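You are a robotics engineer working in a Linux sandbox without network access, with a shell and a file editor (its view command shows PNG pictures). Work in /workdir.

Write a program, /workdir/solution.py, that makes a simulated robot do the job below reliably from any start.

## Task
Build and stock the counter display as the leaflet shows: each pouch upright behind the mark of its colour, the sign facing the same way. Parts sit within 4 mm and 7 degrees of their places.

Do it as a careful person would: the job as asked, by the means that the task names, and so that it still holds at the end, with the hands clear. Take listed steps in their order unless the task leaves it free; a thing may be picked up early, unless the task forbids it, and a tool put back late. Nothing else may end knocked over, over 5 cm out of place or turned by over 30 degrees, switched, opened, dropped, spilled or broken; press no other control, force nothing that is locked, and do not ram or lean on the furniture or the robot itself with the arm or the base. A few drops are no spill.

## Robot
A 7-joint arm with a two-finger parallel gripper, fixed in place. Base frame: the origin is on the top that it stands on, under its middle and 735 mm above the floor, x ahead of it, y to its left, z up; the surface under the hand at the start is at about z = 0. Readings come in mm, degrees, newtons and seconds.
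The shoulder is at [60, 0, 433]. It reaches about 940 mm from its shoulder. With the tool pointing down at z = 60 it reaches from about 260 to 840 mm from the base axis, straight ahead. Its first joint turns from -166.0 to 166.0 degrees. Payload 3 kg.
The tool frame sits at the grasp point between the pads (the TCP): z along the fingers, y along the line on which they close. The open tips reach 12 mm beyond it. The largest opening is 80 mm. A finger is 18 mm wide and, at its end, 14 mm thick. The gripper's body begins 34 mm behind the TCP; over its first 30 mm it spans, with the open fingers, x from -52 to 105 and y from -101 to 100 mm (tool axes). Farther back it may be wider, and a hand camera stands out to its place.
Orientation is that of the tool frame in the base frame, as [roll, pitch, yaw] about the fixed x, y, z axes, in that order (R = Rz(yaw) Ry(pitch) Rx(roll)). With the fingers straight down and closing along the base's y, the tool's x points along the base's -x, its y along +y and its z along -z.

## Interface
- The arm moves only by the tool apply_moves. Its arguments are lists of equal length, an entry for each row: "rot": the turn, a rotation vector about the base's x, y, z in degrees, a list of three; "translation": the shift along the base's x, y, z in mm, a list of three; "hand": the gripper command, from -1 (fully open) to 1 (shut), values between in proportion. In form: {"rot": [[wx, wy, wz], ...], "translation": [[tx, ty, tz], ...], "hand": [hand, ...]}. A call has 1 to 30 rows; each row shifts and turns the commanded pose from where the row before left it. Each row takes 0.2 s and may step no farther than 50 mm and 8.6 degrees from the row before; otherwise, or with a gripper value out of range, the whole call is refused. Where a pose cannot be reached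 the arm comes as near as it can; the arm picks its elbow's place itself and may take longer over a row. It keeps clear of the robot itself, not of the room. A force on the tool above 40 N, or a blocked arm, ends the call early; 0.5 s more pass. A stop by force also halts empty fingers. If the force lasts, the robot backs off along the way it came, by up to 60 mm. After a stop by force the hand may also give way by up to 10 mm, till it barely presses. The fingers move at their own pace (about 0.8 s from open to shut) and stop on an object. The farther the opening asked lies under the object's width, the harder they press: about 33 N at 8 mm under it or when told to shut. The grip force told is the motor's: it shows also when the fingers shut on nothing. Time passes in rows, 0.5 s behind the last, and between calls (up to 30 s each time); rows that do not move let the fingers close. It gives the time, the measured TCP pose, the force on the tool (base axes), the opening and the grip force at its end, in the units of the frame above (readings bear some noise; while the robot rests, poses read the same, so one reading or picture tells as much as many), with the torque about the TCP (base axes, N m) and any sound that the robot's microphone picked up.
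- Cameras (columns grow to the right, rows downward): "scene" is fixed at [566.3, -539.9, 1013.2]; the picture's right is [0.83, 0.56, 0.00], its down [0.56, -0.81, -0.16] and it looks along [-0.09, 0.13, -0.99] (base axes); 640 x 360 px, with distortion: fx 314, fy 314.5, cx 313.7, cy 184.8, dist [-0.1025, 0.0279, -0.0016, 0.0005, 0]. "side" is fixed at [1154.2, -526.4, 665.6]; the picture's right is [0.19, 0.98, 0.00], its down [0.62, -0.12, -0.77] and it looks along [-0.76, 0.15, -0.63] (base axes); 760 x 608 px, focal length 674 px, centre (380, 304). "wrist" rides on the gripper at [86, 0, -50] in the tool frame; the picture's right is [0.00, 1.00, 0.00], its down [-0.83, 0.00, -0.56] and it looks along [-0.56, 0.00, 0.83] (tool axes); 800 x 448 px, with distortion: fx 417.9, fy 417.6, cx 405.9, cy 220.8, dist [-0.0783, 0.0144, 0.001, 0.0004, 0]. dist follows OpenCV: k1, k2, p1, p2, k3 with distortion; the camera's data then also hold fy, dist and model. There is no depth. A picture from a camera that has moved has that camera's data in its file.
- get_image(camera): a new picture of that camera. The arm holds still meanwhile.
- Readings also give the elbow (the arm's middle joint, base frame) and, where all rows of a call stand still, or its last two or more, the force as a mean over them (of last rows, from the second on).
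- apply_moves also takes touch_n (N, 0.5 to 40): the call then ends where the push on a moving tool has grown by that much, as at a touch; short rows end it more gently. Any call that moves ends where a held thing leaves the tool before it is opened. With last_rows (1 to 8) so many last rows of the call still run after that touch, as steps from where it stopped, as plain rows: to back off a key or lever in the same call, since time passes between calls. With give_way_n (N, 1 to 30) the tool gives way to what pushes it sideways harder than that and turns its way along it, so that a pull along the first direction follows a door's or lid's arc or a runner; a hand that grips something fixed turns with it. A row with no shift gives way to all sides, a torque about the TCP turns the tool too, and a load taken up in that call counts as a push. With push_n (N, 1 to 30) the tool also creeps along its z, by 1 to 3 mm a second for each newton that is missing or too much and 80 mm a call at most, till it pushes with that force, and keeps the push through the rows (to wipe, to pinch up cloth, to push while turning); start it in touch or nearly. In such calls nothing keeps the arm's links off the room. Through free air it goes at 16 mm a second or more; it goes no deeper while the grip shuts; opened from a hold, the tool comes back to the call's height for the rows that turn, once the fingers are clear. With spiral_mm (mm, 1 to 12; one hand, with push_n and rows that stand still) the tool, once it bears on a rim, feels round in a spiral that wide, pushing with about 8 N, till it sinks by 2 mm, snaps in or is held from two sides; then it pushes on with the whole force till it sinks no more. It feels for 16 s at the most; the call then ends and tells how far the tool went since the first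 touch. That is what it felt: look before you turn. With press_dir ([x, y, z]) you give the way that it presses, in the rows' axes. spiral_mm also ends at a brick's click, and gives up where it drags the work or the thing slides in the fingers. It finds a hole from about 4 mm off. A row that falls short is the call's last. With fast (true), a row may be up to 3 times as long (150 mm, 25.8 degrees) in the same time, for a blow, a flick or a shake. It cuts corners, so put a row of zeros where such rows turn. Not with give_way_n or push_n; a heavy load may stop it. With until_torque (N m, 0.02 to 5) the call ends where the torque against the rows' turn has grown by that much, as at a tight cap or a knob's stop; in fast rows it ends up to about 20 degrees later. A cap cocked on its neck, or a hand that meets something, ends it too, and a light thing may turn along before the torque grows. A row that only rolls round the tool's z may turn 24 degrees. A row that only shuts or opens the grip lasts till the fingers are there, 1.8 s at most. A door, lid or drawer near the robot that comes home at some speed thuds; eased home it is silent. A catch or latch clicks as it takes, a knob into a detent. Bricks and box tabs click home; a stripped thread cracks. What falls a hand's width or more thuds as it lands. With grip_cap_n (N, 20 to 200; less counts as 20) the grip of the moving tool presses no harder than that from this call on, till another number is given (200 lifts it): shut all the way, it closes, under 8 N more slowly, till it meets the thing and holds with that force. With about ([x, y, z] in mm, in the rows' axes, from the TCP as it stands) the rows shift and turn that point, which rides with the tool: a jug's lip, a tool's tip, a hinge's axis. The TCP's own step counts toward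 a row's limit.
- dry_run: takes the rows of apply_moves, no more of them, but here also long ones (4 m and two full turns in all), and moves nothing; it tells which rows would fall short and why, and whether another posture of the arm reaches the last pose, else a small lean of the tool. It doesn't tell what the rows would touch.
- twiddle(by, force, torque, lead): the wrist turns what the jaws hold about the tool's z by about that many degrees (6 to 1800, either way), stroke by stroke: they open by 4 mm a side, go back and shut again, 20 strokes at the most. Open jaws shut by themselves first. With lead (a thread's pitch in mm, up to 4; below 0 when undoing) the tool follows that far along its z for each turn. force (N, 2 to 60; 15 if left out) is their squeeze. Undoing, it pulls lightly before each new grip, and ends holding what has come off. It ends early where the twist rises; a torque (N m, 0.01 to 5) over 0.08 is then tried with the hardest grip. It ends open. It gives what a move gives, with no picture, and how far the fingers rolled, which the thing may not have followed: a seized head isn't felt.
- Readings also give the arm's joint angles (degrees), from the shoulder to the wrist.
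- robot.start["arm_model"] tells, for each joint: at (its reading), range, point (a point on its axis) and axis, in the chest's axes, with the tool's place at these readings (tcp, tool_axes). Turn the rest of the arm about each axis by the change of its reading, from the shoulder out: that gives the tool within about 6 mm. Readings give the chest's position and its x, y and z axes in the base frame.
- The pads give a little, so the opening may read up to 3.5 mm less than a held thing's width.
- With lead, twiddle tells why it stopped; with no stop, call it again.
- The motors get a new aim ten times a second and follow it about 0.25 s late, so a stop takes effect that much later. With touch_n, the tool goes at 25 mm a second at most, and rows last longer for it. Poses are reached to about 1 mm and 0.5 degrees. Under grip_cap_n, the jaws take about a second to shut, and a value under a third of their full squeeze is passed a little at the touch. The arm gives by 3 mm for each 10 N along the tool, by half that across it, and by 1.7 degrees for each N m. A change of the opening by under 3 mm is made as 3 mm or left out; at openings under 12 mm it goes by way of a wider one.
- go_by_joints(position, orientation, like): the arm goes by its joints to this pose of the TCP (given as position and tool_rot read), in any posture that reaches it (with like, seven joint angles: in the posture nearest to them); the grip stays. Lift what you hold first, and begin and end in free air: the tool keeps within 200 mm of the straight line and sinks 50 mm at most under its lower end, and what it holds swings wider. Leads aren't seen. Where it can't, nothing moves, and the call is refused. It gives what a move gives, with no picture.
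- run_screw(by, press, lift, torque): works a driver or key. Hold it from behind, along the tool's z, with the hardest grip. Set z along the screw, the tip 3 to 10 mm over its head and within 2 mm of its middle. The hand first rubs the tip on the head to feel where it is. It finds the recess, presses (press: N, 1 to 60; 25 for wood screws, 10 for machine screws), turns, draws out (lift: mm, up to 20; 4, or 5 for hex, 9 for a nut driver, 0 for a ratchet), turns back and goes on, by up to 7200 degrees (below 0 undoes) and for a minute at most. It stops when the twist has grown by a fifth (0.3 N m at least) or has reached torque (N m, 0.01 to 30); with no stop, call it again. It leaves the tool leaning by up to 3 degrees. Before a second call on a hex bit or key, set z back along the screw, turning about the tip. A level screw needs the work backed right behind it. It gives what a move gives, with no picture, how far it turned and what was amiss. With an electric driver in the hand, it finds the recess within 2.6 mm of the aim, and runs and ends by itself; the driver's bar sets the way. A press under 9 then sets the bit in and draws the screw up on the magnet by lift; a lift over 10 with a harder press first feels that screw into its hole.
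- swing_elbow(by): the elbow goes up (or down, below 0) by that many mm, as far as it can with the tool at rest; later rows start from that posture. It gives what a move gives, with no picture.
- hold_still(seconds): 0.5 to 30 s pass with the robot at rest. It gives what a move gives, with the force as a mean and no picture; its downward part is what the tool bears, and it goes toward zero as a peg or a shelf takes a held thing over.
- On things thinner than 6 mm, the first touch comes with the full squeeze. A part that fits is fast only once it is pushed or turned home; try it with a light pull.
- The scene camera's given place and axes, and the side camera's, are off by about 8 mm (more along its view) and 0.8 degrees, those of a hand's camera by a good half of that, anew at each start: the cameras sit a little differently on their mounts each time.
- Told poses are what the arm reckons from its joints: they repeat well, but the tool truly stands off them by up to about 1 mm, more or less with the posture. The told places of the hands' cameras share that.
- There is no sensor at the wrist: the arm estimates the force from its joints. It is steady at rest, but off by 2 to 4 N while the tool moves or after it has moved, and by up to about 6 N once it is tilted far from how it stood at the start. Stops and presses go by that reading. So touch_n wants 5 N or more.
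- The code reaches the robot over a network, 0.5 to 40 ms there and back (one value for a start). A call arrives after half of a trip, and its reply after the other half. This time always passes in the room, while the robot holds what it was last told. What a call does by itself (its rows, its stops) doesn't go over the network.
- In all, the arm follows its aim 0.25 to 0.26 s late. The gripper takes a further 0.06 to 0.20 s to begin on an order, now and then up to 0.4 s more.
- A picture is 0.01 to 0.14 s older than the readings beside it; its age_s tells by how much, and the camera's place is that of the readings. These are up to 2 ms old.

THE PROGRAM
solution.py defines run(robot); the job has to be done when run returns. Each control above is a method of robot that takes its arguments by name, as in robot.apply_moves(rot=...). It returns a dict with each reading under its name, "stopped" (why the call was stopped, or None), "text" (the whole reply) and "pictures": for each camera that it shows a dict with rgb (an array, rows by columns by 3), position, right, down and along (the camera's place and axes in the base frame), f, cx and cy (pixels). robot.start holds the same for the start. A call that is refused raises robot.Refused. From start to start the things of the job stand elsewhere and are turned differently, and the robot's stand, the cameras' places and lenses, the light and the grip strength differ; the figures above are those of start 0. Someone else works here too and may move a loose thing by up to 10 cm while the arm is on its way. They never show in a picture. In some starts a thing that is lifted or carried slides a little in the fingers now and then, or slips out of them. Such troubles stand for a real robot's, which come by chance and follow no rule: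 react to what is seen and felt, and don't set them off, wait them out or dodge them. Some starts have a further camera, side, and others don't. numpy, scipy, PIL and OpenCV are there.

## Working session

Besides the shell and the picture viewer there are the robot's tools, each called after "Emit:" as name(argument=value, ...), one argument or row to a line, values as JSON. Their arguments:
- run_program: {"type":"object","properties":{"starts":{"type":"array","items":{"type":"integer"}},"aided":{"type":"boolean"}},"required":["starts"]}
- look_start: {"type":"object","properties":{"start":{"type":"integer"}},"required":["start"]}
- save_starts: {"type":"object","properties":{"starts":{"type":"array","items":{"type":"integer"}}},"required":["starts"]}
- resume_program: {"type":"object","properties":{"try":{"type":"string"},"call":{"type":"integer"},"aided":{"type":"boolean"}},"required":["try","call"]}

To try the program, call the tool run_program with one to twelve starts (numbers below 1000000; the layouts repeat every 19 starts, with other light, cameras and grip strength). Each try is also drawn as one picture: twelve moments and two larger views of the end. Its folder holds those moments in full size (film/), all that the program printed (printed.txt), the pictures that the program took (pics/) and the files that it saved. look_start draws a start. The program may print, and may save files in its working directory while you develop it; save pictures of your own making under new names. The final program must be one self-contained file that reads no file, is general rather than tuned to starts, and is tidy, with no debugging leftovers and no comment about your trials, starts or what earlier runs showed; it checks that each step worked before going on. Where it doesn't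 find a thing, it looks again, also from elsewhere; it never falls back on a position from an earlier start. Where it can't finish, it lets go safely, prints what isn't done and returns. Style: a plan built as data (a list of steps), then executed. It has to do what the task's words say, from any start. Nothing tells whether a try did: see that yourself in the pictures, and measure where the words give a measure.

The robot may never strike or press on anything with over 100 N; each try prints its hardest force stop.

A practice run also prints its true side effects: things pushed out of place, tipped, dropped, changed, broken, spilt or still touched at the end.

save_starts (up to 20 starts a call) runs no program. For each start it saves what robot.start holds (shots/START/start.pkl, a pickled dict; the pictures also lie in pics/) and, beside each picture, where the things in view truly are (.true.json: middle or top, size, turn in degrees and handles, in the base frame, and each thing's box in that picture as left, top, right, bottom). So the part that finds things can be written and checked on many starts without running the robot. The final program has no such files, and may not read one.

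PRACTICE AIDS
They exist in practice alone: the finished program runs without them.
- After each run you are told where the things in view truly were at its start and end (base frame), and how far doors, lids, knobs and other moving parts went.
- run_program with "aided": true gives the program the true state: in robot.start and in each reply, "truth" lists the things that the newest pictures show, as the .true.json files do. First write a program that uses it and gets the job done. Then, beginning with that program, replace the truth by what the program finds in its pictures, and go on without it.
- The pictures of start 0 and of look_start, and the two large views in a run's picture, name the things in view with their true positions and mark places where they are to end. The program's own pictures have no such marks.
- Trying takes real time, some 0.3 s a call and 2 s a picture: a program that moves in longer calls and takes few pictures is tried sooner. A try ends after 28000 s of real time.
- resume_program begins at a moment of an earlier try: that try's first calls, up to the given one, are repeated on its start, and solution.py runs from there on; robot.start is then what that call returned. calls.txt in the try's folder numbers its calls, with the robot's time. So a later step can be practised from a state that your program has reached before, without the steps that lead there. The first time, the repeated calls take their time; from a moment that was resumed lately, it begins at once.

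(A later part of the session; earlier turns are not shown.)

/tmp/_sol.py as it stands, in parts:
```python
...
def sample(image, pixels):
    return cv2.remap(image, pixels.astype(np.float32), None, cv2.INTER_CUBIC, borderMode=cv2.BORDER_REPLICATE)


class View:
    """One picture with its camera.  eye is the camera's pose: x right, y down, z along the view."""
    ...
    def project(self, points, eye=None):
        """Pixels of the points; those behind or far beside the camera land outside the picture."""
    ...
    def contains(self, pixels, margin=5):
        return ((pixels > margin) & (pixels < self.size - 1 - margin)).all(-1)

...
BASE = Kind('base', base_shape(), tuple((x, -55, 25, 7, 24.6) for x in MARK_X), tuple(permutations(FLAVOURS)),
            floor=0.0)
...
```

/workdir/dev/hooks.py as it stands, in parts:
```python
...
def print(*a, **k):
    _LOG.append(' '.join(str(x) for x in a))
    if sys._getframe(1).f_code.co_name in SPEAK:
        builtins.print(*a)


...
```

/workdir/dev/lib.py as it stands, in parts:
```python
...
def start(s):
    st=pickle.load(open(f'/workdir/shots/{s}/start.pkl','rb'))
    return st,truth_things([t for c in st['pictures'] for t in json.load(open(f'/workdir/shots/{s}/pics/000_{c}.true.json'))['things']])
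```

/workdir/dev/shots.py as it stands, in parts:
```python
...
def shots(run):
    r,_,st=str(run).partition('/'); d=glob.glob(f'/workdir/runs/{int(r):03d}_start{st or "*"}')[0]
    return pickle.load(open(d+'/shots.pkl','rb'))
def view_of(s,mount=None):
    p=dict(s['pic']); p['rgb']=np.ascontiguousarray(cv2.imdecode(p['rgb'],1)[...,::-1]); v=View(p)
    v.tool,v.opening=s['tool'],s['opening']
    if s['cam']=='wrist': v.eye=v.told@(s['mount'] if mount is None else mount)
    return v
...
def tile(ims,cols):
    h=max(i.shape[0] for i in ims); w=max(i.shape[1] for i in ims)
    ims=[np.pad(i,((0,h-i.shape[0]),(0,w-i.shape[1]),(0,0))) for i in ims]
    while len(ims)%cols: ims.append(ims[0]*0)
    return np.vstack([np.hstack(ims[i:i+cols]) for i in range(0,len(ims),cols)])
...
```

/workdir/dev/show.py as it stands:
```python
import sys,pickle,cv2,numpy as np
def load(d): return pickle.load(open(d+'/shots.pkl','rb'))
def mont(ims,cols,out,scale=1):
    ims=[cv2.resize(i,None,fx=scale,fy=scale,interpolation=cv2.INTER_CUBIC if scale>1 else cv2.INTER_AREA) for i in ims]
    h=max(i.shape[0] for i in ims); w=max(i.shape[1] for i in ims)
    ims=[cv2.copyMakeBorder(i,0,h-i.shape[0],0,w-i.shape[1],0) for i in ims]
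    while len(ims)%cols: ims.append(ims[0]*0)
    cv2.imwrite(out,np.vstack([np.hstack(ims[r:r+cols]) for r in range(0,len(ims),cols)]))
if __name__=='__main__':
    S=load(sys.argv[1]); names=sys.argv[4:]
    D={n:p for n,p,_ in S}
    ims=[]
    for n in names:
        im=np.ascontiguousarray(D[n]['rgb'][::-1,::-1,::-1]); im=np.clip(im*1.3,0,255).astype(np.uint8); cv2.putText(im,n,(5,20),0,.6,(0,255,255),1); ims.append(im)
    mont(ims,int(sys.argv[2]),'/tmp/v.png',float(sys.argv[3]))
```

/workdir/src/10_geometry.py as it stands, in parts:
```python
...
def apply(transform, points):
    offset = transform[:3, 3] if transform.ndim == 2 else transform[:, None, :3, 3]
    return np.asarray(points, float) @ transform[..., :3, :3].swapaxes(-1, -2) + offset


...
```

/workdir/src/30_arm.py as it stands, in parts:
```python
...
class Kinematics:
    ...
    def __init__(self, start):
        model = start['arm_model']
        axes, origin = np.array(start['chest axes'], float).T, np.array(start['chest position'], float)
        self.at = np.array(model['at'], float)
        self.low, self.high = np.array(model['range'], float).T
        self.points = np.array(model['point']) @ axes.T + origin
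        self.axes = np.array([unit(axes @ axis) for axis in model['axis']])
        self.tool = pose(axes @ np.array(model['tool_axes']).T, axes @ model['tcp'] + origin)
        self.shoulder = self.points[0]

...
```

View /workdir/start0/pics/000_side.png

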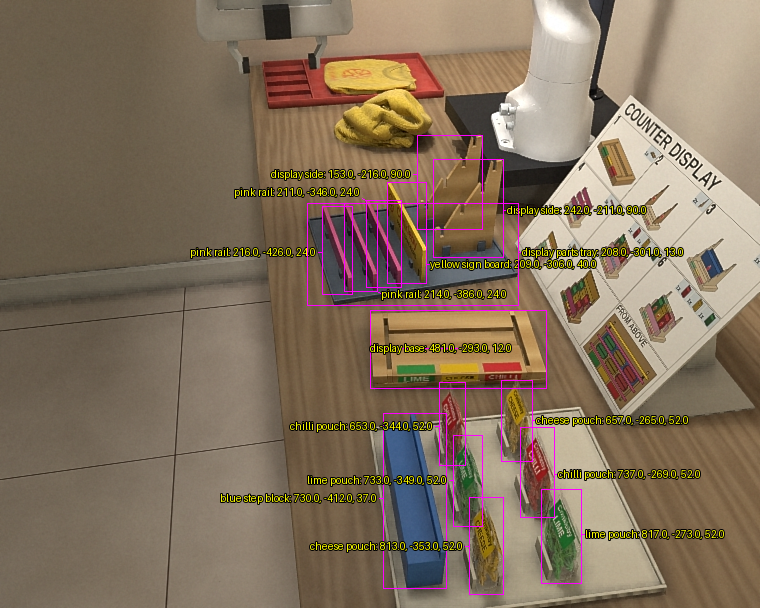

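```bash
cd /workdir; cat dev/hooks.py dev/conf.py dev/build.sh dev/shots.py; ls runs | tail -30; ls runs/016_start18 runs/016_start18/film
```

```text
# ================================================================ development hooks
import pickle, time, sys, traceback
np.set_printoptions(precision=2, suppress=True, linewidth=170)
SHOTS, TRUTH, CTX = [], {}, {}
import builtins
_LOG = []


def print(*a, **k):
    _LOG.append(' '.join(str(x) for x in a))
    if sys._getframe(1).f_code.co_name in SPEAK:
        builtins.print(*a)


_KINDS = {'display base': BASE, 'display side': SIDE, 'blue step block': STEP, 'pink rail': RAIL, 'yellow sign board': SIGN, 'chilli pouch': POUCH, 'lime pouch': POUCH, 'cheese pouch': POUCH}
_COL = {'chilli pouch': ('red',) * 3, 'lime pouch': ('green',) * 3, 'cheese pouch': ('yellow',) * 3}


class Spy:
    def __init__(self, robot):
        self._r, self.start, self.Refused, self.n = robot, robot.start, robot.Refused, 0

    def __getattr__(self, name):
        def call(**k):
            self.n += 1
            r = getattr(self._r, name)(**k)
            if name == 'get_image':
                CTX['pic'] = r['pictures'][k['camera']]
                CTX['truth'] = r.get('truth')
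            elif name != 'hold_still' and (r.get('stopped') or 'ound' in r['text'] or 'short' in r['text'] or VERBOSE):
                print(f"  [{self.n}] {name} t={r['time']} p={r['position']} F={r['wrist_force']} o={r['opening']} j={np.round(r['joint angles']).astype(int).tolist()} stop={str(r['stopped'])[:60]}",
                      [l for l in r['text'].split('\n') if 'ound' in l or 'short' in l])
            return r
        return call


def _events(job, view, truth):
    known = TRUTH.setdefault('known', [])
    held = None
    if job.held is not None and view.tool is not None:
        want = apply(view.tool @ inv(job.grip), job.held.shape.middle)
        cands = [t for t in truth if _KINDS.get(t['name']) is job.held.kind]
        held = min(cands, key=lambda t: np.linalg.norm(want - t['centre']), default=None)
        if held is None:
            print('    EVENT held thing not in view', view.number)
        else:
            off = (view.tool @ inv(job.grip))[:3, :3].T @ (held['centre'] - want)
            line = f"held {held['name']} v{view.number} off {off} tilt {held['tilt']} o={view.opening}"
            (event if np.linalg.norm(off) > 4 else print)('    ' + line)
    for t in truth:
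        if t is held or 'yaw' not in t or 'tilt' not in t:
            continue
        same = [k for k in known if k['name'] == t['name']]
        if not any(np.linalg.norm(np.subtract(k['centre'], t['centre'])) < 2.5 and abs(wrap(k['yaw'] - t['yaw'])) < 2.5 and abs(k['tilt'] - t['tilt']) < 3 for k in same):
            placed = [x for x in job.things if x.step and _KINDS.get(t['name']) is x.kind and np.linalg.norm(x.middle - t['centre']) < 3.5 and t['tilt'] < 4]
            if TRUTH.get('begun') and not placed:
                near = min(same, key=lambda k: np.linalg.norm(np.subtract(k['centre'], t['centre'])), default=None)
                if near:
                    event(f"    moved v{view.number} call {job.arm.robot.n} {t['name']} {t['centre']} yaw {t['yaw']} tilt {t['tilt']} from {near['centre']} yaw {near['yaw']}")
            known.append(t)
    TRUTH['begun'] = True


def event(*a):
    TRUTH['events'] = TRUTH.get('events', 0) + 1
    _LOG.append('EVENT ' + ' '.join(map(str, a)))
    if TRUTH['events'] <= 2:
        builtins.print(*a)


def _keep(view, cam):
    job = CTX['job']
    pic = dict(CTX['pic']); pic['rgb'] = cv2.imencode('.jpg', np.ascontiguousarray(pic['rgb'][..., ::-1]), [cv2.IMWRITE_JPEG_QUALITY, 97, cv2.IMWRITE_JPEG_SAMPLING_FACTOR, cv2.IMWRITE_JPEG_SAMPLING_FACTOR_444])[1]
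    stack = [f.name for f in traceback.extract_stack() if f.name not in ('look', '_look', '_keep', 'wrapped', '_overview', '<listcomp>')][-3:]
    SHOTS.append(dict(pic=pic, cam=cam, call=job.arm.robot.n, tool=view.tool, opening=view.opening, mount=job.arm.mount, stack=stack, truth=CTX['truth'],
                      things=[(t.kind.name, t.pose, t.colours, t.step and t.step.name) for t in job.things],
                      held=job.held and (job.held.kind.name, job.grip, job.held.colours)))
    view.number = len(SHOTS) - 1
    _events(job, view, CTX['truth'] or [])
    return view


_look0, _over0, _fit0 = Arm.look, Arm.overview, fit_edges
Arm.look = lambda self: _keep(_look0(self), 'wrist')
Arm.overview = lambda self: _keep(_over0(self), 'scene')


def fit_edges(views, shape, place, doubt, others=(), pivot=None):
    f = _fit0(views, shape, place, doubt, others, pivot)
    who = sys._getframe(1).f_code.co_name.replace('<genexpr>', 'measure_grip')
    if who in LOGFITS:
        piv = shift(*shape.middle) if pivot is None else pivot
        name = [k.name for k in _KINDS.values() if k.shape is shape]
        print(f"    fit {who} {name[:1]} v{[getattr(v, 'number', -1) for v in views]} d={difference(place @ piv, f.pose @ piv)} s={f.support:.2f} n={f.count:.0f} ends={f.ends:.2f}")
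    return f


_lead0, _cal0 = next_lead, calibrate


def next_lead(hints, visited):
    r = _lead0(hints, visited)
    print('    lead', r, 'of', [(round(float(w), 2), *np.round(p[:2]).astype(int).tolist()) for w, p in sorted(hints, key=lambda h: -h[0])[:5]])
    return r


def calibrate(*a):
    r = _cal0(*a)
    print('    mount', difference(np.eye(4), r[0]), 'quality %.2f' % r[2], 'views', len(a[0]), 'base', difference(np.eye(4), r[1]))
    return r


def _traced(name):
    f = getattr(Job, name)

    def wrapped(self, *a, **k):
        t = time.process_time()
        print(f"[{self.arm.robot.n}] t={self.arm.reading['time']} {name}", *[x.name for x in a if isinstance(x, Step)])
        r = f(self, *a, **k)
        if name in ('spot_parts', 'survey'):
            print('    missing', {k.name: n for k, n in self.missing().items()}, 'cpu %.1f' % (time.process_time() - t))
        if name == 'select':
            g = r[1]; print('    grasp', g.grip[:3, 3], 'z', g.grip[:3, 2], 'x', g.grip[:3, 0], 'lean', g.lean, 'cost %.1f' % g.cost, 'at', r[0].pose[:3, 3], 'seat', g.seat[:3, 3], 'cpu %.1f' % (time.process_time() - t))
        return r
    setattr(Job, name, wrapped)


for _n in TRACED:
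    _traced(_n)


def run(robot):
    t = time.process_time()
    job = CTX['job'] = Job(Spy(robot))
    try:
        job.run()
    except Exception:
        print(traceback.format_exc()[-250:])
    if job.base:
        print('   base', np.round(job.base.pose[:2, 3], 1), '%.1f' % yaw_of(job.base.pose), 'marks', job.base.colours)
    print('END calls', job.arm.robot.n, 'pics', len(SHOTS), 'time', job.arm.reading['time'], 'cpu %.0f' % (time.process_time() - t))
    open('log.txt', 'w').write('\n'.join(_LOG) + '\n')
    pickle.dump(SHOTS, open('shots.pkl', 'wb'))

VERBOSE = False
LOGFITS = ('fit', 'measure_grip', 'judge', 'spot_display')
TRACED = ('survey', 'spot_parts', 'select', 'take', 'seat', 'release', 'inspect', 'put_back', 'review')
SPEAK = ('run', 'attempt')
#!/bin/bash
# usage: build.sh [final | extra dev files...]
cd /workdir
if [ "$1" = final ]; then cat src/*.py > solution.py; else
{ cat src/*.py; cat dev/conf.py dev/hooks.py; for f in "$@"; do cat dev/$f.py; done; } > solution.py; fi
python3 -m py_compile solution.py && wc -l solution.py
"""python3 dev/shots.py RUN cols scale overlay(0/1) n n n ... -> /tmp/v.png"""
import sys; sys.path.insert(0,'/workdir/dev')
from lib import *
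BYNAME={k.name:k for k in KINDS.values()}
def shots(run):
    r,_,st=str(run).partition('/'); d=glob.glob(f'/workdir/runs/{int(r):03d}_start{st or "*"}')[0]
    return pickle.load(open(d+'/shots.pkl','rb'))
def view_of(s,mount=None):
    p=dict(s['pic']); p['rgb']=np.ascontiguousarray(cv2.imdecode(p['rgb'],1)[...,::-1]); v=View(p)
    v.tool,v.opening=s['tool'],s['opening']
    if s['cam']=='wrist': v.eye=v.told@(s['mount'] if mount is None else mount)
    return v
def things_of(s):
    return [Thing(BYNAME[n],p,(c,)*3 if isinstance(c,str) else c,st and [x for x in PLAN if x.name==st][0]) for n,p,c,st in s['things']]
def held_of(s):
    return s['held'] and Thing(BYNAME[s['held'][0]],s['tool']@inv(s['held'][1]),s['held'][2])
def tile(ims,cols):
    h=max(i.shape[0] for i in ims); w=max(i.shape[1] for i in ims)
    ims=[np.pad(i,((0,h-i.shape[0]),(0,w-i.shape[1]),(0,0))) for i in ims]
    while len(ims)%cols: ims.append(ims[0]*0)
    return np.vstack([np.hstack(ims[i:i+cols]) for i in range(0,len(ims),cols)])
if __name__=='__main__':
    S=shots(sys.argv[1]); cols=int(sys.argv[2]); sc=float(sys.argv[3]); ims=[]
    if len(sys.argv)==5:
        for i,s in enumerate(S): print(i,s['call'],s['cam'],s['stack'],s['held'] and s['held'][0])
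        sys.exit()
    for n in map(int,sys.argv[5:]):
        s=S[n]; v=view_of(s); im=cv2.resize(np.ascontiguousarray(v.rgb[...,::-1]),None,fx=sc,fy=sc,interpolation=cv2.INTER_CUBIC if sc>1 else cv2.INTER_AREA)
        if sys.argv[4]=='1':
            T=things_of(s)+([held_of(s)] if s['held'] else [])
            for t in T: im=draw(v,[(t.shape,t.pose)],im,sc,[o for o in T if o is not t])
        cv2.putText(im,str(n),(4,18),0,.6,(255,255,255),2); ims.append(im)
    cv2.imwrite('/tmp/v.png',tile(ims,cols))
011_start4
012_start4
012_start5
012_start6
012_start7
012_start8
012_start9
013_start8
014_start7
014_start8
015_start10
015_start11
015_start12
015_start13
015_start14
015_start7
015_start8
015_start9
016_start0
016_start1
016_start11
016_start15
016_start16
016_start17
016_start18
016_start2
016_start3
016_start4
016_start5
016_start6
runs/016_start18:
calls.txt
film
film.png
log.txt
pics
printed.txt
shots.pkl
solution.py

runs/016_start18/film:
00_0s.png
01_46s.png
02_126s.png
03_203s.png
04_337s.png
05_573s.png
06_874s.png
07_1076s.png
08_1188s.png
09_1464s.png
10_1666s.png
11_1763s.png
```

```bash
cd /workdir; for r in 012_start7 014_start7 015_start7 012_start8 013_start8 014_start8 015_start8 016_start17 016_start18; do echo "== $r"; grep -n "left the hand\|not in the hand\|did not get" runs/$r/log.txt | head -5; grep -n "EVENT" runs/$r/log.txt | grep -v "tilt 0.[0-9] from\|tilt 0 from" | cut -c1-170 | head -8; done; cat dev/lib.py | head -60
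```

```text
== 012_start7
28:EVENT     held display side v21 off [-1.74  2.15 -0.64] tilt 0 o=5.6
33:EVENT     held display side v22 off [-1.38  2.11 -1.44] tilt 1 o=5.6
== 014_start7
100:Setback: the step block is not in the hand as it was
105:Setback: the step block is not in the hand as it was
41:EVENT     held display side v20 off [-2.3   1.87  0.62] tilt 0 o=5.6
45:EVENT     held display side v21 off [-2.2   1.36 -0.24] tilt 1 o=5.6
66:EVENT     held display side v27 off [-2.52  0.69 -0.54] tilt 1 o=5.6
84:EVENT     held blue step block v32 off [ 2.07  1.97 -0.87] tilt 1 o=5.6
88:EVENT     held blue step block v33 off [-0.62  1.06 -3.83] tilt 3 o=5.6
92:EVENT     held blue step block v34 off [ 2.09  1.42 -0.93] tilt 0 o=5.6
97:EVENT     held blue step block v35 off [8.94 0.66 9.72] tilt 18 o=5.6
102:EVENT     held blue step block v36 off [9.38 1.3  8.78] tilt 15 o=5.6
== 015_start7
261:Setback: the pouch is not in the hand as it was
265:Setback: the pouch is not in the hand as it was
142:EVENT     moved v43 call 215 display side [466.0, -245.0, 94.0] yaw -110.0 tilt 2 from [464.0, -247.0, 94.0] yaw -110.0
212:EVENT     held pink rail v59 off [ 2.43 -1.4  -3.32] tilt 1 o=5.0
270:EVENT     moved v78 call 395 cheese pouch [795.0, -471.0, 27.0] yaw 0.0 tilt 115 from [795.0, -427.0, 52.0] yaw 1.0
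337:EVENT     held chilli pouch v120 off [-3.9   2.05  0.13] tilt 0 o=1.1
== 012_start8
55:EVENT     held display side v27 off [ -0.89   1.03 -78.63] tilt 0 o=0.0
60:EVENT     held display side v28 off [-190.32    1.22 -194.96] tilt 0 o=0.0
64:EVENT     held display side v29 off [-191.29    1.68  -19.78] tilt 0 o=0.0
68:EVENT     held display side v30 off [-189.73    1.58    1.2 ] tilt 0 o=0.0
184:EVENT     moved v63 call 304 pink rail [438.0, -271.0, 109.0] yaw 0.0 tilt 9 from [435.0, -303.0, 85.0] yaw 0.0
214:EVENT     held cheese pouch v76 off [ 0.2   0.31 -4.78] tilt 1 o=1.1
216:EVENT     held cheese pouch v77 off [ 0.3  -0.39 -4.38] tilt 1 o=1.1
219:EVENT     held cheese pouch v78 off [-0.11  0.55 -4.88] tilt 1 o=1.1
== 013_start8
== 014_start8
154:Setback: the rail is not in the hand as it was
96:EVENT     held blue step block v37 off [ 1.2   1.57 -3.88] tilt 4 o=5.5
118:EVENT     held pink rail v43 off [-41.59   0.41   0.58] tilt 0 o=5.5
122:EVENT     held pink rail v44 off [-41.89   1.63  -0.54] tilt 0 o=5.5
126:EVENT     held pink rail v45 off [-41.01   1.45   0.27] tilt 0 o=5.5
131:EVENT     held pink rail v46 off [-41.7    1.1    5.08] tilt 8 o=5.5
136:EVENT     held pink rail v47 off [-41.08   1.45  -0.97] tilt 1 o=5.5
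141:EVENT     held pink rail v48 off [-40.79   1.32  -0.49] tilt 1 o=5.5
146:EVENT     held pink rail v49 off [-40.78   1.01   0.81] tilt 5 o=5.5
== 015_start8
41:EVENT     moved v19 call 77 display side [307.0, -242.0, 25.0] yaw -2.0 tilt 79 from [201.0, -222.0, 90.0] yaw -1.0
== 016_start17
292:EVENT     moved v132 call 690 chilli pouch [413.0, -259.0, 41.0] yaw -75.0 tilt 42 from [346.0, -335.0, 110.0] yaw -85.0
== 016_start18
247:EVENT     held cheese pouch v104 off [ 2.2  -0.22 -6.16] tilt 29 o=0.5
252:EVENT     held cheese pouch v105 off [ 2.01  0.18 -6.18] tilt 29 o=0.5
253:EVENT     held cheese pouch v106 off [ 2.3   0.27 -6.07] tilt 29 o=0.5
256:EVENT     held cheese pouch v107 off [ 1.99 -0.12 -6.25] tilt 29 o=0.5
257:EVENT     held cheese pouch v108 off [ 1.47  0.28 -7.04] tilt 29 o=0.5
258:EVENT     held cheese pouch v109 off [ 0.94 -0.13 -6.31] tilt 29 o=0.5
269:EVENT     moved v110 call 548 cheese pouch [532.0, -341.0, 11.0] yaw 45.0 tilt 90 from [623.0, -359.0, 52.0] yaw 6.0
import glob,sys,pickle,time,json,types
_src=''.join(open(f).read() for f in sorted(glob.glob('/workdir/src/*.py')))
open('/tmp/_sol.py','w').write(_src)
exec(compile(_src,'/tmp/_sol.py','exec'))
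np.set_printoptions(precision=2,suppress=True,linewidth=170)
from show import mont, load
def draw(view,items,im=None,s=2,others=()):
    if im is None: im=cv2.resize(np.ascontiguousarray(view.rgb[...,::-1]),None,fx=s,fy=s,interpolation=cv2.INTER_CUBIC)
    for shape,place in items:
        sc,_=probe([view],shape,place,others,5)
        if not sc: continue
        for p,f,w in zip(sc[0].pixels,sc[0].found(),sc[0].weights):
            cv2.circle(im,tuple(np.round(((p+.5)*s-.5)*16).astype(int)),20,((0,255,0) if w==1 else (255,255,0)) if f else (0,0,255),-1,cv2.LINE_AA,4)
    return im
def mkview(p,o,mount=None):
    v=View(p)
    if o.get('position') is not None:
        v.tool=pose(Rotation.from_euler('xyz',o['tool_rot'],degrees=True).as_matrix(),o['position']); v.opening=o['opening']
    if mount is not None: v.eye=v.told@mount
    return v
NS=types.SimpleNamespace
KINDS={'display base':BASE,'display side':SIDE,'blue step block':STEP,'pink rail':RAIL,'yellow sign board':SIGN,'chilli pouch':POUCH,'lime pouch':POUCH,'cheese pouch':POUCH}
COL={'chilli pouch':('red',)*3,'lime pouch':('green',)*3,'cheese pouch':('yellow',)*3}
def truth_things(L):
    D={(t['name'],tuple(t['centre'])):t for t in L if t['name'] in KINDS}
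    return [Thing(KINDS[t['name']],shift(*t['centre'][:2],t['foot_top_z'][0])@spin(z=t['yaw']),COL.get(t['name'])) for t in D.values()]
def start(s):
    st=pickle.load(open(f'/workdir/shots/{s}/start.pkl','rb'))
    return st,truth_things([t for c in st['pictures'] for t in json.load(open(f'/workdir/shots/{s}/pics/000_{c}.true.json'))['things']])grep: runs/013_start8/log.txt: No such file or directory
grep: runs/013_start8/log.txt: No such file or directory
```

```bash
cd /workdir; sed -n 235,300p runs/016_start18/log.txt | cut -c1-190; echo; sed -n 278,300p runs/016_start17/log.txt | cut -c1-190; sed -n 30,50p runs/015_start8/log.txt | cut -c1-190
```

```text
[486] t=883.5 select back middle pouch
    grasp [-12.    0.   95.5] z [ 0.37  0.   -0.93] x [-0.93  0.   -0.37] lean 0 cost 6.3 at [ 790.08 -424.51    5.43] seat [ 0.  9. 64.] cpu 3.0
[486] t=883.5 take
    fit fit ['pouch'] v[99, 100] d=[ 0.81  0.42 -0.36 -0.02 -0.01  0.16] s=0.55 n=82 ends=0.48
    fit fit ['pouch'] v[101] d=[-0.01  1.39  0.12  0.08  0.01 -0.01] s=0.54 n=72 ends=0.00
    held cheese pouch v102 off [0.   0.34 0.05] tilt 0 o=1.1
[507] t=920.9 seat back middle pouch
    held cheese pouch v103 off [-0.33  0.47  0.12] tilt 0 o=1.1
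    fit fit ['base'] v[103] d=[-0.68  2.6  -0.04  0.07 -0.01  0.03] s=0.96 n=45 ends=0.86
  [514] apply_moves t=933.0 p=[365.9, -347.6, 250.9] F=[0.5, -1.3, -0.1] o=1.1 j=[-50, 10, -4, 134, 23, 52, -143] stop=stopped in row 3: the force on the tool changed by as much a []
Setback: a move was stopped: stopped in row 3: the force on the tool changed by as much as was asked; the commanded pose now lies on the row's line, as far along as the tool got
[514] t=933.0 survey
EVENT     held cheese pouch v104 off [ 2.2  -0.22 -6.16] tilt 29 o=0.5
    fit spot_display ['base'] v[104] d=[-2.51  1.91 -1.54 -1.93 -0.26  0.84] s=0.96 n=166 ends=0.96
    fit spot_display ['base'] v[104] d=[ -9.67  14.38 -13.43  -0.04  -0.5   -2.89] s=0.36 n=72 ends=0.30
    fit spot_display ['base'] v[104] d=[ -5.04  -7.84 -15.07   0.04   0.33   0.82] s=0.48 n=113 ends=0.50
    fit spot_display ['base'] v[104] d=[-11.65  -2.45  -0.6   -0.04   0.11   7.15] s=0.40 n=90 ends=0.62
EVENT     held cheese pouch v105 off [ 2.01  0.18 -6.18] tilt 29 o=0.5
EVENT     held cheese pouch v106 off [ 2.3   0.27 -6.07] tilt 29 o=0.5
    fit fit ['base'] v[105, 106] d=[-1.33  1.15 -0.51 -0.11 -0.14  0.02] s=0.67 n=413 ends=0.82
    lead [ 667.95 -395.01   51.92] of [(1.0, 705, -352), (1.0, 624, -359), (1.0, 632, -438), (1.0, 711, -431), (1.0, 103, -353)]
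EVENT     held cheese pouch v107 off [ 1.99 -0.12 -6.25] tilt 29 o=0.5
EVENT     held cheese pouch v108 off [ 1.47  0.28 -7.04] tilt 29 o=0.5
EVENT     held cheese pouch v109 off [ 0.94 -0.13 -6.31] tilt 29 o=0.5
[542] t=973.3 spot_parts
    fit fit ['pouch'] v[107, 108, 109] d=[ 0.01 -0.13  0.56  0.11  0.    0.06] s=0.64 n=109 ends=0.57
    fit fit ['pouch'] v[107, 108, 109] d=[-0.01 -0.11  0.55  0.11 -0.01  0.07] s=0.54 n=108 ends=0.60
    fit fit ['pouch'] v[107, 108, 109] d=[-0.02  0.06 -0.56 -0.12 -0.02 -0.05] s=0.56 n=93 ends=0.51
    fit fit ['pouch'] v[107, 108, 109] d=[ 0.01  0.06 -0.54 -0.09  0.   -0.04] s=0.49 n=92 ends=0.47
    missing {'sign': 1} cpu 17.0
    lead [ 103.42 -353.17   39.86] of [(1.0, 103, -353)]
  [544] go_by_joints t=995.0 p=[465.8, -324.8, 412.9] F=[-1.0, -1.3, -1.1] o=0.0 j=[-34, 0, -5, 119, 2, 68, 10] stop=the held thing left the tool; the commanded pose is now the  []
Setback: a swing was stopped: the held thing left the tool; the commanded pose is now the measured one
[545] t=996.0 survey
EVENT     moved v110 call 548 cheese pouch [532.0, -341.0, 11.0] yaw 45.0 tilt 90 from [623.0, -359.0, 52.0] yaw 6.0
    fit spot_display ['base'] v[110] d=[-0.66  1.95 -0.26  0.23 -0.26  0.82] s=0.95 n=135 ends=0.95
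    fit spot_display ['base'] v[110] d=[ 0.31 14.75  0.38 -0.03  0.03 -3.98] s=0.27 n=74 ends=0.43
    fit spot_display ['base'] v[110] d=[-17.76 -10.69   9.61  -0.26  -0.52  -3.35] s=0.46 n=205 ends=0.51
    fit spot_display ['base'] v[110] d=[12.53 -0.34 -4.93  0.24  0.88 -0.89] s=0.35 n=237 ends=0.32
    fit fit ['base'] v[111, 112] d=[-0.98 -0.18  0.1   0.04  0.07  0.08] s=0.96 n=422 ends=0.98
    lead [ 666.44 -397.23   52.  ] of [(1.0, 630, -441), (1.0, 709, -434), (1.0, 703, -354), (1.0, 624, -361)]
[566] t=1031.5 spot_parts
    fit fit ['pouch'] v[113, 114, 115] d=[ 0.01 -0.01  0.25  0.02  0.01 -0.02] s=0.65 n=108 ends=0.67
    fit fit ['pouch'] v[113, 114, 115] d=[ 0.01  0.05 -0.44 -0.06  0.    0.04] s=0.75 n=99 ends=0.56
    fit fit ['pouch'] v[113, 114, 115] d=[ 0.   -0.06 -0.24  0.01  0.02  0.  ] s=0.65 n=108 ends=0.57
    fit fit ['pouch'] v[113, 114, 115] d=[-0.06  0.04  0.24 -0.08 -0.    0.  ] s=0.63 n=95 ends=0.56
    fit fit ['pouch'] v[113, 114, 115] d=[ 0.19 -0.04  0.07 -0.01  0.01  0.09] s=0.36 n=51 ends=0.32
    missing {'sign': 1, 'pouch': 1} cpu 15.7
    lead [ 666.38 -397.28   52.  ] of [(1.0, 630, -441), (1.0, 709, -434), (1.0, 703, -354), (1.0, 624, -361)]
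[575] t=1064.9 spot_parts
    fit fit ['pouch'] v[116, 117, 118] d=[ 0.23 -0.22 -0.06 -0.01  0.03 -0.2 ] s=0.39 n=71 ends=0.09
    missing {'sign': 1, 'pouch': 1} cpu 11.0
    lead [  97.71 -376.22   39.53] of [(1.0, 630, -441), (1.0, 709, -434), (1.0, 703, -354), (1.0, 624, -361), (0.85, 625, -377)]
[585] t=1097.1 spot_parts
    fit fit ['sign'] v[120, 121, 122] d=[-0.03 -0.02 -2.78  0.02 -0.01 -0.  ] s=0.83 n=706 ends=0.57
    missing {'pouch': 1} cpu 12.6
    lead [239.75 -95.48  12.1 ] of [(1.0, 630, -441), (1.0, 709, -434), (1.0, 703, -354), (1.0, 624, -361), (0.85, 625, -377)]
[595] t=1129.1 spot_parts
    missing {'pouch': 1} cpu 6.7
    lead [ 521.63 -103.82   11.21] of [(1.0, 630, -441), (1.0, 709, -434), (1.0, 703, -354), (1.0, 624, -361), (0.85, 625, -377)]
[605] t=1153.7 spot_parts
    fit fit ['pouch'] v[128, 129, 130] d=[-0.   -0.03  0.04  0.02 -0.    0.14] s=0.34 n=99 ends=0.38
    missing {'pouch': 1} cpu 7.8
    lead [ 252.3  -569.74   10.22] of [(1.0, 630, -441), (1.0, 709, -434), (1.0, 703, -354), (1.0, 624, -361), (0.85, 625, -377)]
[615] t=1180.2 spot_parts
    missing {'pouch': 1} cpu 7.6

[652] t=1094.0 inspect
EVENT     moved v126 call 657 cheese pouch [386.0, -391.0, 70.0] yaw -85.0 tilt 0 from [352.0, -393.0, 110.0] yaw 95.0
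    fit fit ['base'] v[126, 127] d=[ 0.19 -0.65 -0.57  0.13 -0.1   0.1 ] s=0.98 n=327 ends=0.93
    fit judge ['pouch'] v[126, 127] d=[-0.38  0.07 -0.21  1.56 -0.38 -0.95] s=0.58 n=60 ends=0.60
[662] t=1107.2 select front right pouch
    grasp [ 0.  0. 93.] z [ 0.  0. -1.] x [-1.  0. -0.] lean 0 cost 2.8 at [ 360.8  -138.6     5.78] seat [ 59.1 -25.   31. ] cpu 3.7
[662] t=1107.2 take
    fit fit ['pouch'] v[128, 129] d=[-0.18  5.58 -0.44 -0.11 -0.06  0.46] s=0.65 n=69 ends=0.48
    fit fit ['pouch'] v[130] d=[-0.12  0.67 -0.26 -0.01  0.01  0.43] s=0.43 n=72 ends=0.21
    held chilli pouch v131 off [ 1.65 -0.22  0.8 ] tilt 0 o=1.1
[684] t=1145.8 seat front right pouch
  [686] go_by_joints t=1151.8 p=[419.4, -204.5, 397.8] F=[-1.4, -0.6, -0.4] o=0.0 j=[-30, -21, 0, 146, 0, 55, -68] stop=the held thing left the tool; the commanded pose is now the  []
Setback: a swing was stopped: the held thing left the tool; the commanded pose is now the measured one
[687] t=1152.7 survey
EVENT     moved v132 call 690 chilli pouch [413.0, -259.0, 41.0] yaw -75.0 tilt 42 from [346.0, -335.0, 110.0] yaw -85.0
    fit spot_display ['base'] v[132] d=[ 0.26 -0.48 -0.39 -0.23 -0.31 -0.89] s=0.92 n=153 ends=0.87
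    fit spot_display ['base'] v[132] d=[ 9.1  14.59 12.36 -1.07  0.05 -1.39] s=0.37 n=92 ends=0.25
    fit spot_display ['base'] v[132] d=[ -0.31 -18.01  16.23  -0.76   0.16  -0.67] s=0.35 n=227 ends=0.30
    fit spot_display ['base'] v[132] d=[ 4.97 -6.08  1.83  0.06  0.06 -0.37] s=0.49 n=157 ends=0.27
    fit fit ['base'] v[133, 134] d=[-0.45  0.38 -0.08 -0.17 -0.11  0.08] s=0.93 n=315 ends=0.93
    lead [ 348.33 -670.66   39.99] of [(1.0, 348, -671)]
[709] t=1193.1 spot_parts
    fit fit ['sign'] v[135, 136, 137] d=[-0.09  0.02 -0.07 -0.02 -0.08  0.  ] s=0.97 n=561 ends=0.94
[55] t=104.6 take
    fit fit ['side'] v[16] d=[ 0.18 -0.05 -0.08  0.01  0.09 -0.05] s=0.97 n=220 ends=0.94
    fit fit ['side'] v[17] d=[-0.54 -0.04  0.4   0.03  0.05  0.11] s=0.94 n=150 ends=0.86
    held display side v18 off [ 0.36  1.75 -1.11] tilt 0 o=5.5
    fit measure_grip ['side'] v[18] d=[ 0.15  0.55  0.09 -0.04  0.23  0.11] s=1.00 n=96 ends=0.67
    fit measure_grip ['side'] v[18] d=[-0.54  0.5   1.81 -0.06  0.24  0.16] s=0.99 n=98 ends=0.60
    fit measure_grip ['side'] v[18] d=[-0.29  0.51  1.2  -0.06  0.25  0.16] s=1.00 n=96 ends=0.67
[71] t=143.0 seat left side
  [72] apply_moves t=144.7 p=[260.2, -250.7, 198.5] F=[0.7, -0.5, -1.2] o=0.0 j=[-56, 1, 1, 158, 19, 41, 19] stop=stopped in row 4: the held thing left the tool; the commande []
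Setback: a move was stopped: stopped in row 4: the held thing left the tool; the commanded pose is now the measured one
[73] t=145.7 survey
EVENT     moved v19 call 77 display side [307.0, -242.0, 25.0] yaw -2.0 tilt 79 from [201.0, -222.0, 90.0] yaw -1.0
    fit spot_display ['base'] v[19] d=[ 0.06  0.22 -0.36 -0.09  0.05  0.03] s=0.98 n=409 ends=0.98
    fit spot_display ['base'] v[19] d=[-0.17  4.37 -0.54 -0.2   0.01  0.06] s=0.43 n=287 ends=0.28
    fit spot_display ['base'] v[19] d=[-8.04  0.45 -0.97 -0.04  0.28  0.1 ] s=0.50 n=409 ends=0.27
    fit spot_display ['base'] v[19] d=[ 0.76  0.3  -0.59 -0.01  0.42  0.18] s=0.51 n=409 ends=0.32
    fit fit ['base'] v[20, 21] d=[-0.06 -0.27 -0.11 -0.1  -0.04 -0.05] s=0.97 n=935 ends=0.97
    lead [ 708.28 -313.     49.96] of [(1.0, 709, -258), (1.0, 628, -256), (1.0, 626, -335), (1.0, 786, -341), (1.0, 800, -261)]
[95] t=182.2 spot_parts
    fit fit ['pouch'] v[22, 23, 24] d=[-0.01 -0.   -0.5  -0.   -0.   -0.01] s=0.77 n=96 ends=0.77
    fit fit ['pouch'] v[22, 23, 24] d=[ 0.   -0.05 -0.57  0.05 -0.02  0.03] s=0.69 n=94 ends=0.86
```

```bash
cd /workdir; python3 - <<'E'
import sys; sys.path.insert(0,'dev')
from shots import *
ims=[]
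for run,ns in (('16/18',(104,110,111)),('16/17',(132,133,134)),('15/8',(19,20,21))):
    S=shots(run)
    for n in ns:
        v=view_of(S[n]); im=cv2.resize(np.ascontiguousarray(v.rgb[...,::-1]),(640,358),interpolation=cv2.INTER_AREA); cv2.putText(im,f'{run} {n}',(4,18),0,.6,(255,255,255),2); ims.append(im)
cv2.imwrite('/tmp/v.png',tile(ims,3))
E
```

```text
(no output)
```

View /tmp/v.png

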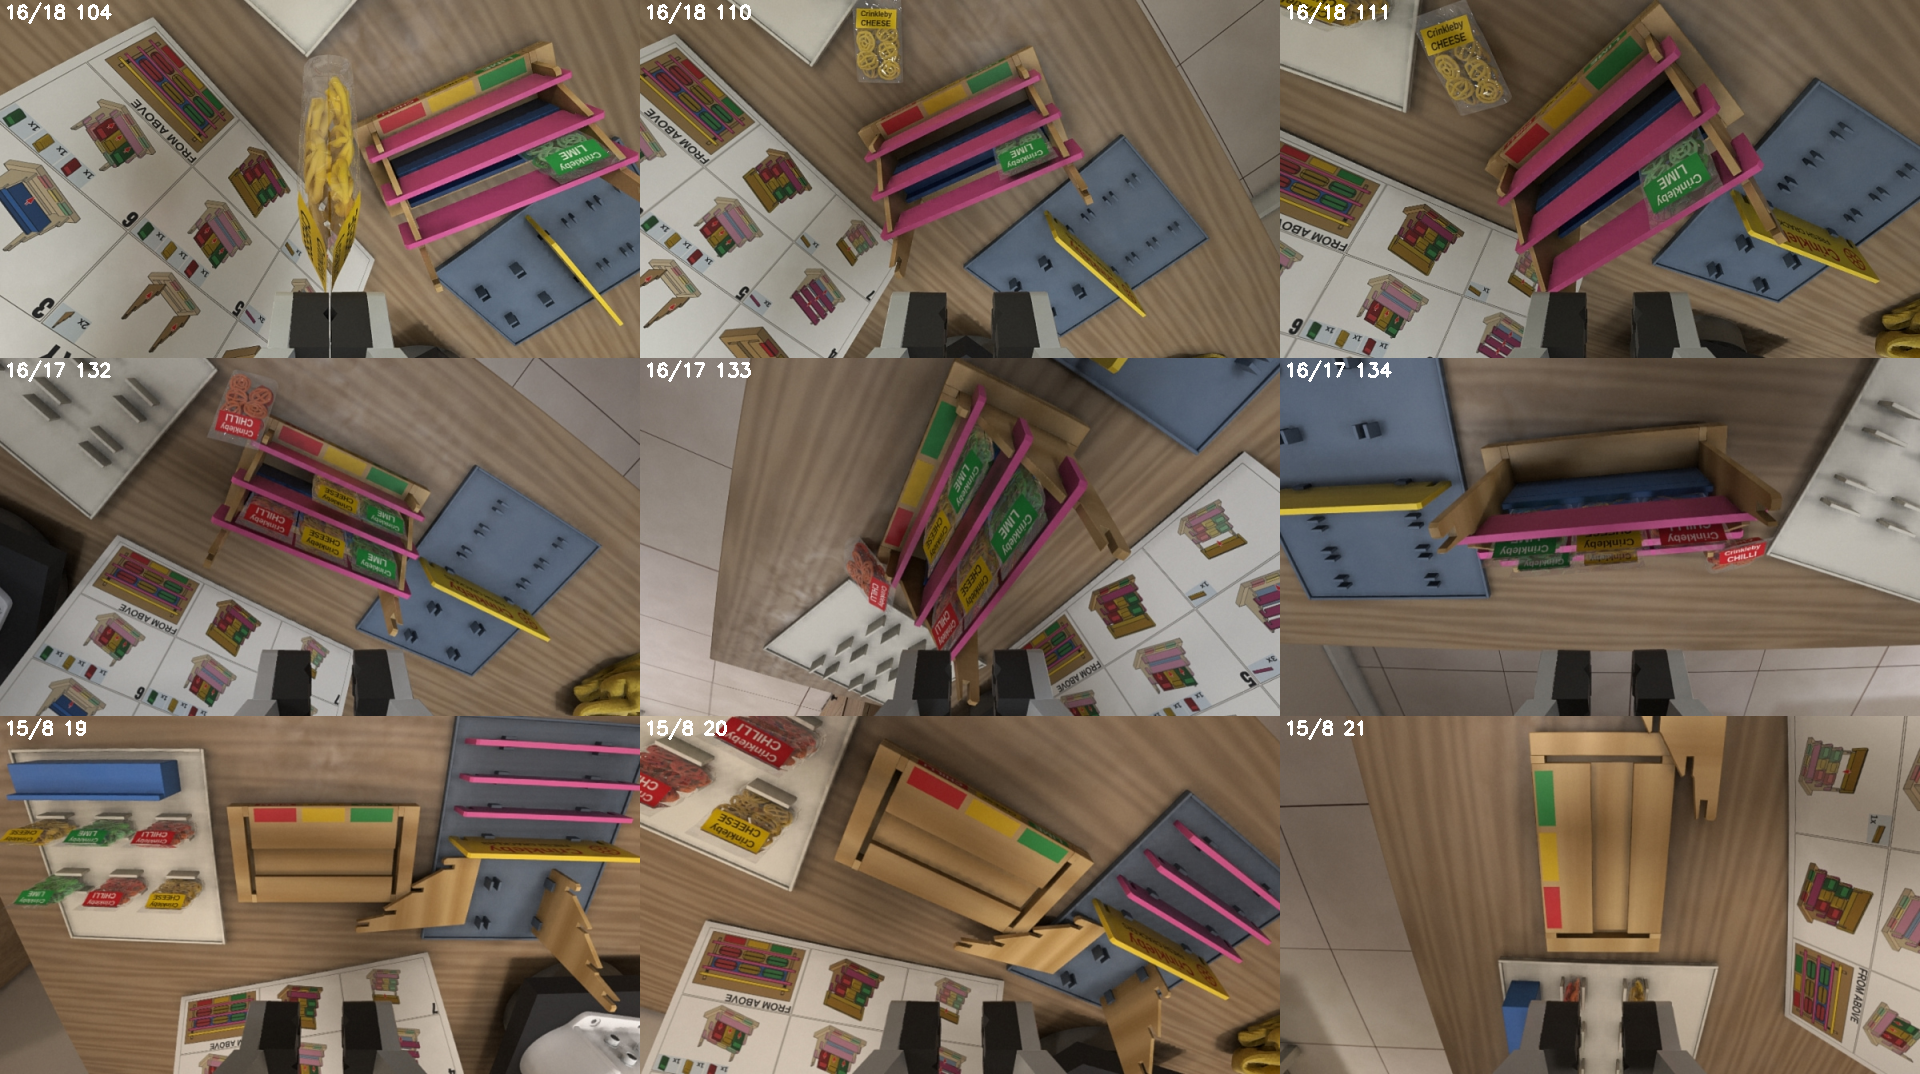

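```bash
cd /workdir; ls shots | tr '\n' ' '; python3 - <<'E'
import sys; sys.path.insert(0,'dev')
from shots import *
ims=[]
for s in range(19):
    st,T=start(s); v=View(st['pictures']['scene'])
    xs=np.arange(-300,1000,3.2); ys=np.arange(750,-750,-3.2)
    g=np.stack(np.meshgrid(xs,ys,[0.]),-1)[:,:,0]
    b=[t for t in T if t.kind is BASE][0]
    xs=np.arange(-750,750,3.2); ys=np.arange(650,-350,-3.2)
    g=apply(b.pose,np.stack(np.meshgrid(xs,ys,[0.]),-1)[:,:,0])
    px=v.project(g); im=sample(np.ascontiguousarray(v.rgb[...,::-1]),px); im[~v.contains(px,0)]=0
    o=apply(inv(b.pose),(60,0,0)); c=(int((o[0]+750)/3.2),int((650-o[1])/3.2))
    for r in (400,700): cv2.circle(im,c,int(r/3.2),(255,255,0),1)
    cv2.putText(im,str(s),(4,18),0,.6,(255,255,255),2); ims.append(im)
cv2.imwrite('/tmp/v.png',tile(ims,4))
m=st['arm_model']; print(m['range'],m['at'],np.round(m['point']),np.round(m['axis'],2),m['tcp'])
E
```

```text
0 1 10 11 12 13 14 15 16 17 18 2 3 4 5 6 7 8 9 [[-164.0, 164.0], [-99.0, 99.0], [-164.0, 164.0], [6.0, 174.0], [-164.0, 164.0], [-33.0, 179.0], [-209.0, 119.0]] [-37.43, -7.05, -2.12, 147.89, -0.4, 39.16, -39.17] [[  60.    0.    0.]
 [  60.    0.    0.]
 [  29.   24.  314.]
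 [  92.  -29.  324.]
 [ 329. -223.   78.]
 [ 329. -223.   78.]
 [ 398. -278.  -29.]] [[ 0.    0.    1.  ]
 [ 0.61  0.79  0.  ]
 [-0.1   0.07  0.99]
 [ 0.64  0.77  0.  ]
 [ 0.49 -0.4  -0.78]
 [ 0.63  0.77  0.  ]
 [ 0.    0.   -1.  ]] [397.6, -278.4, -128.9]
```

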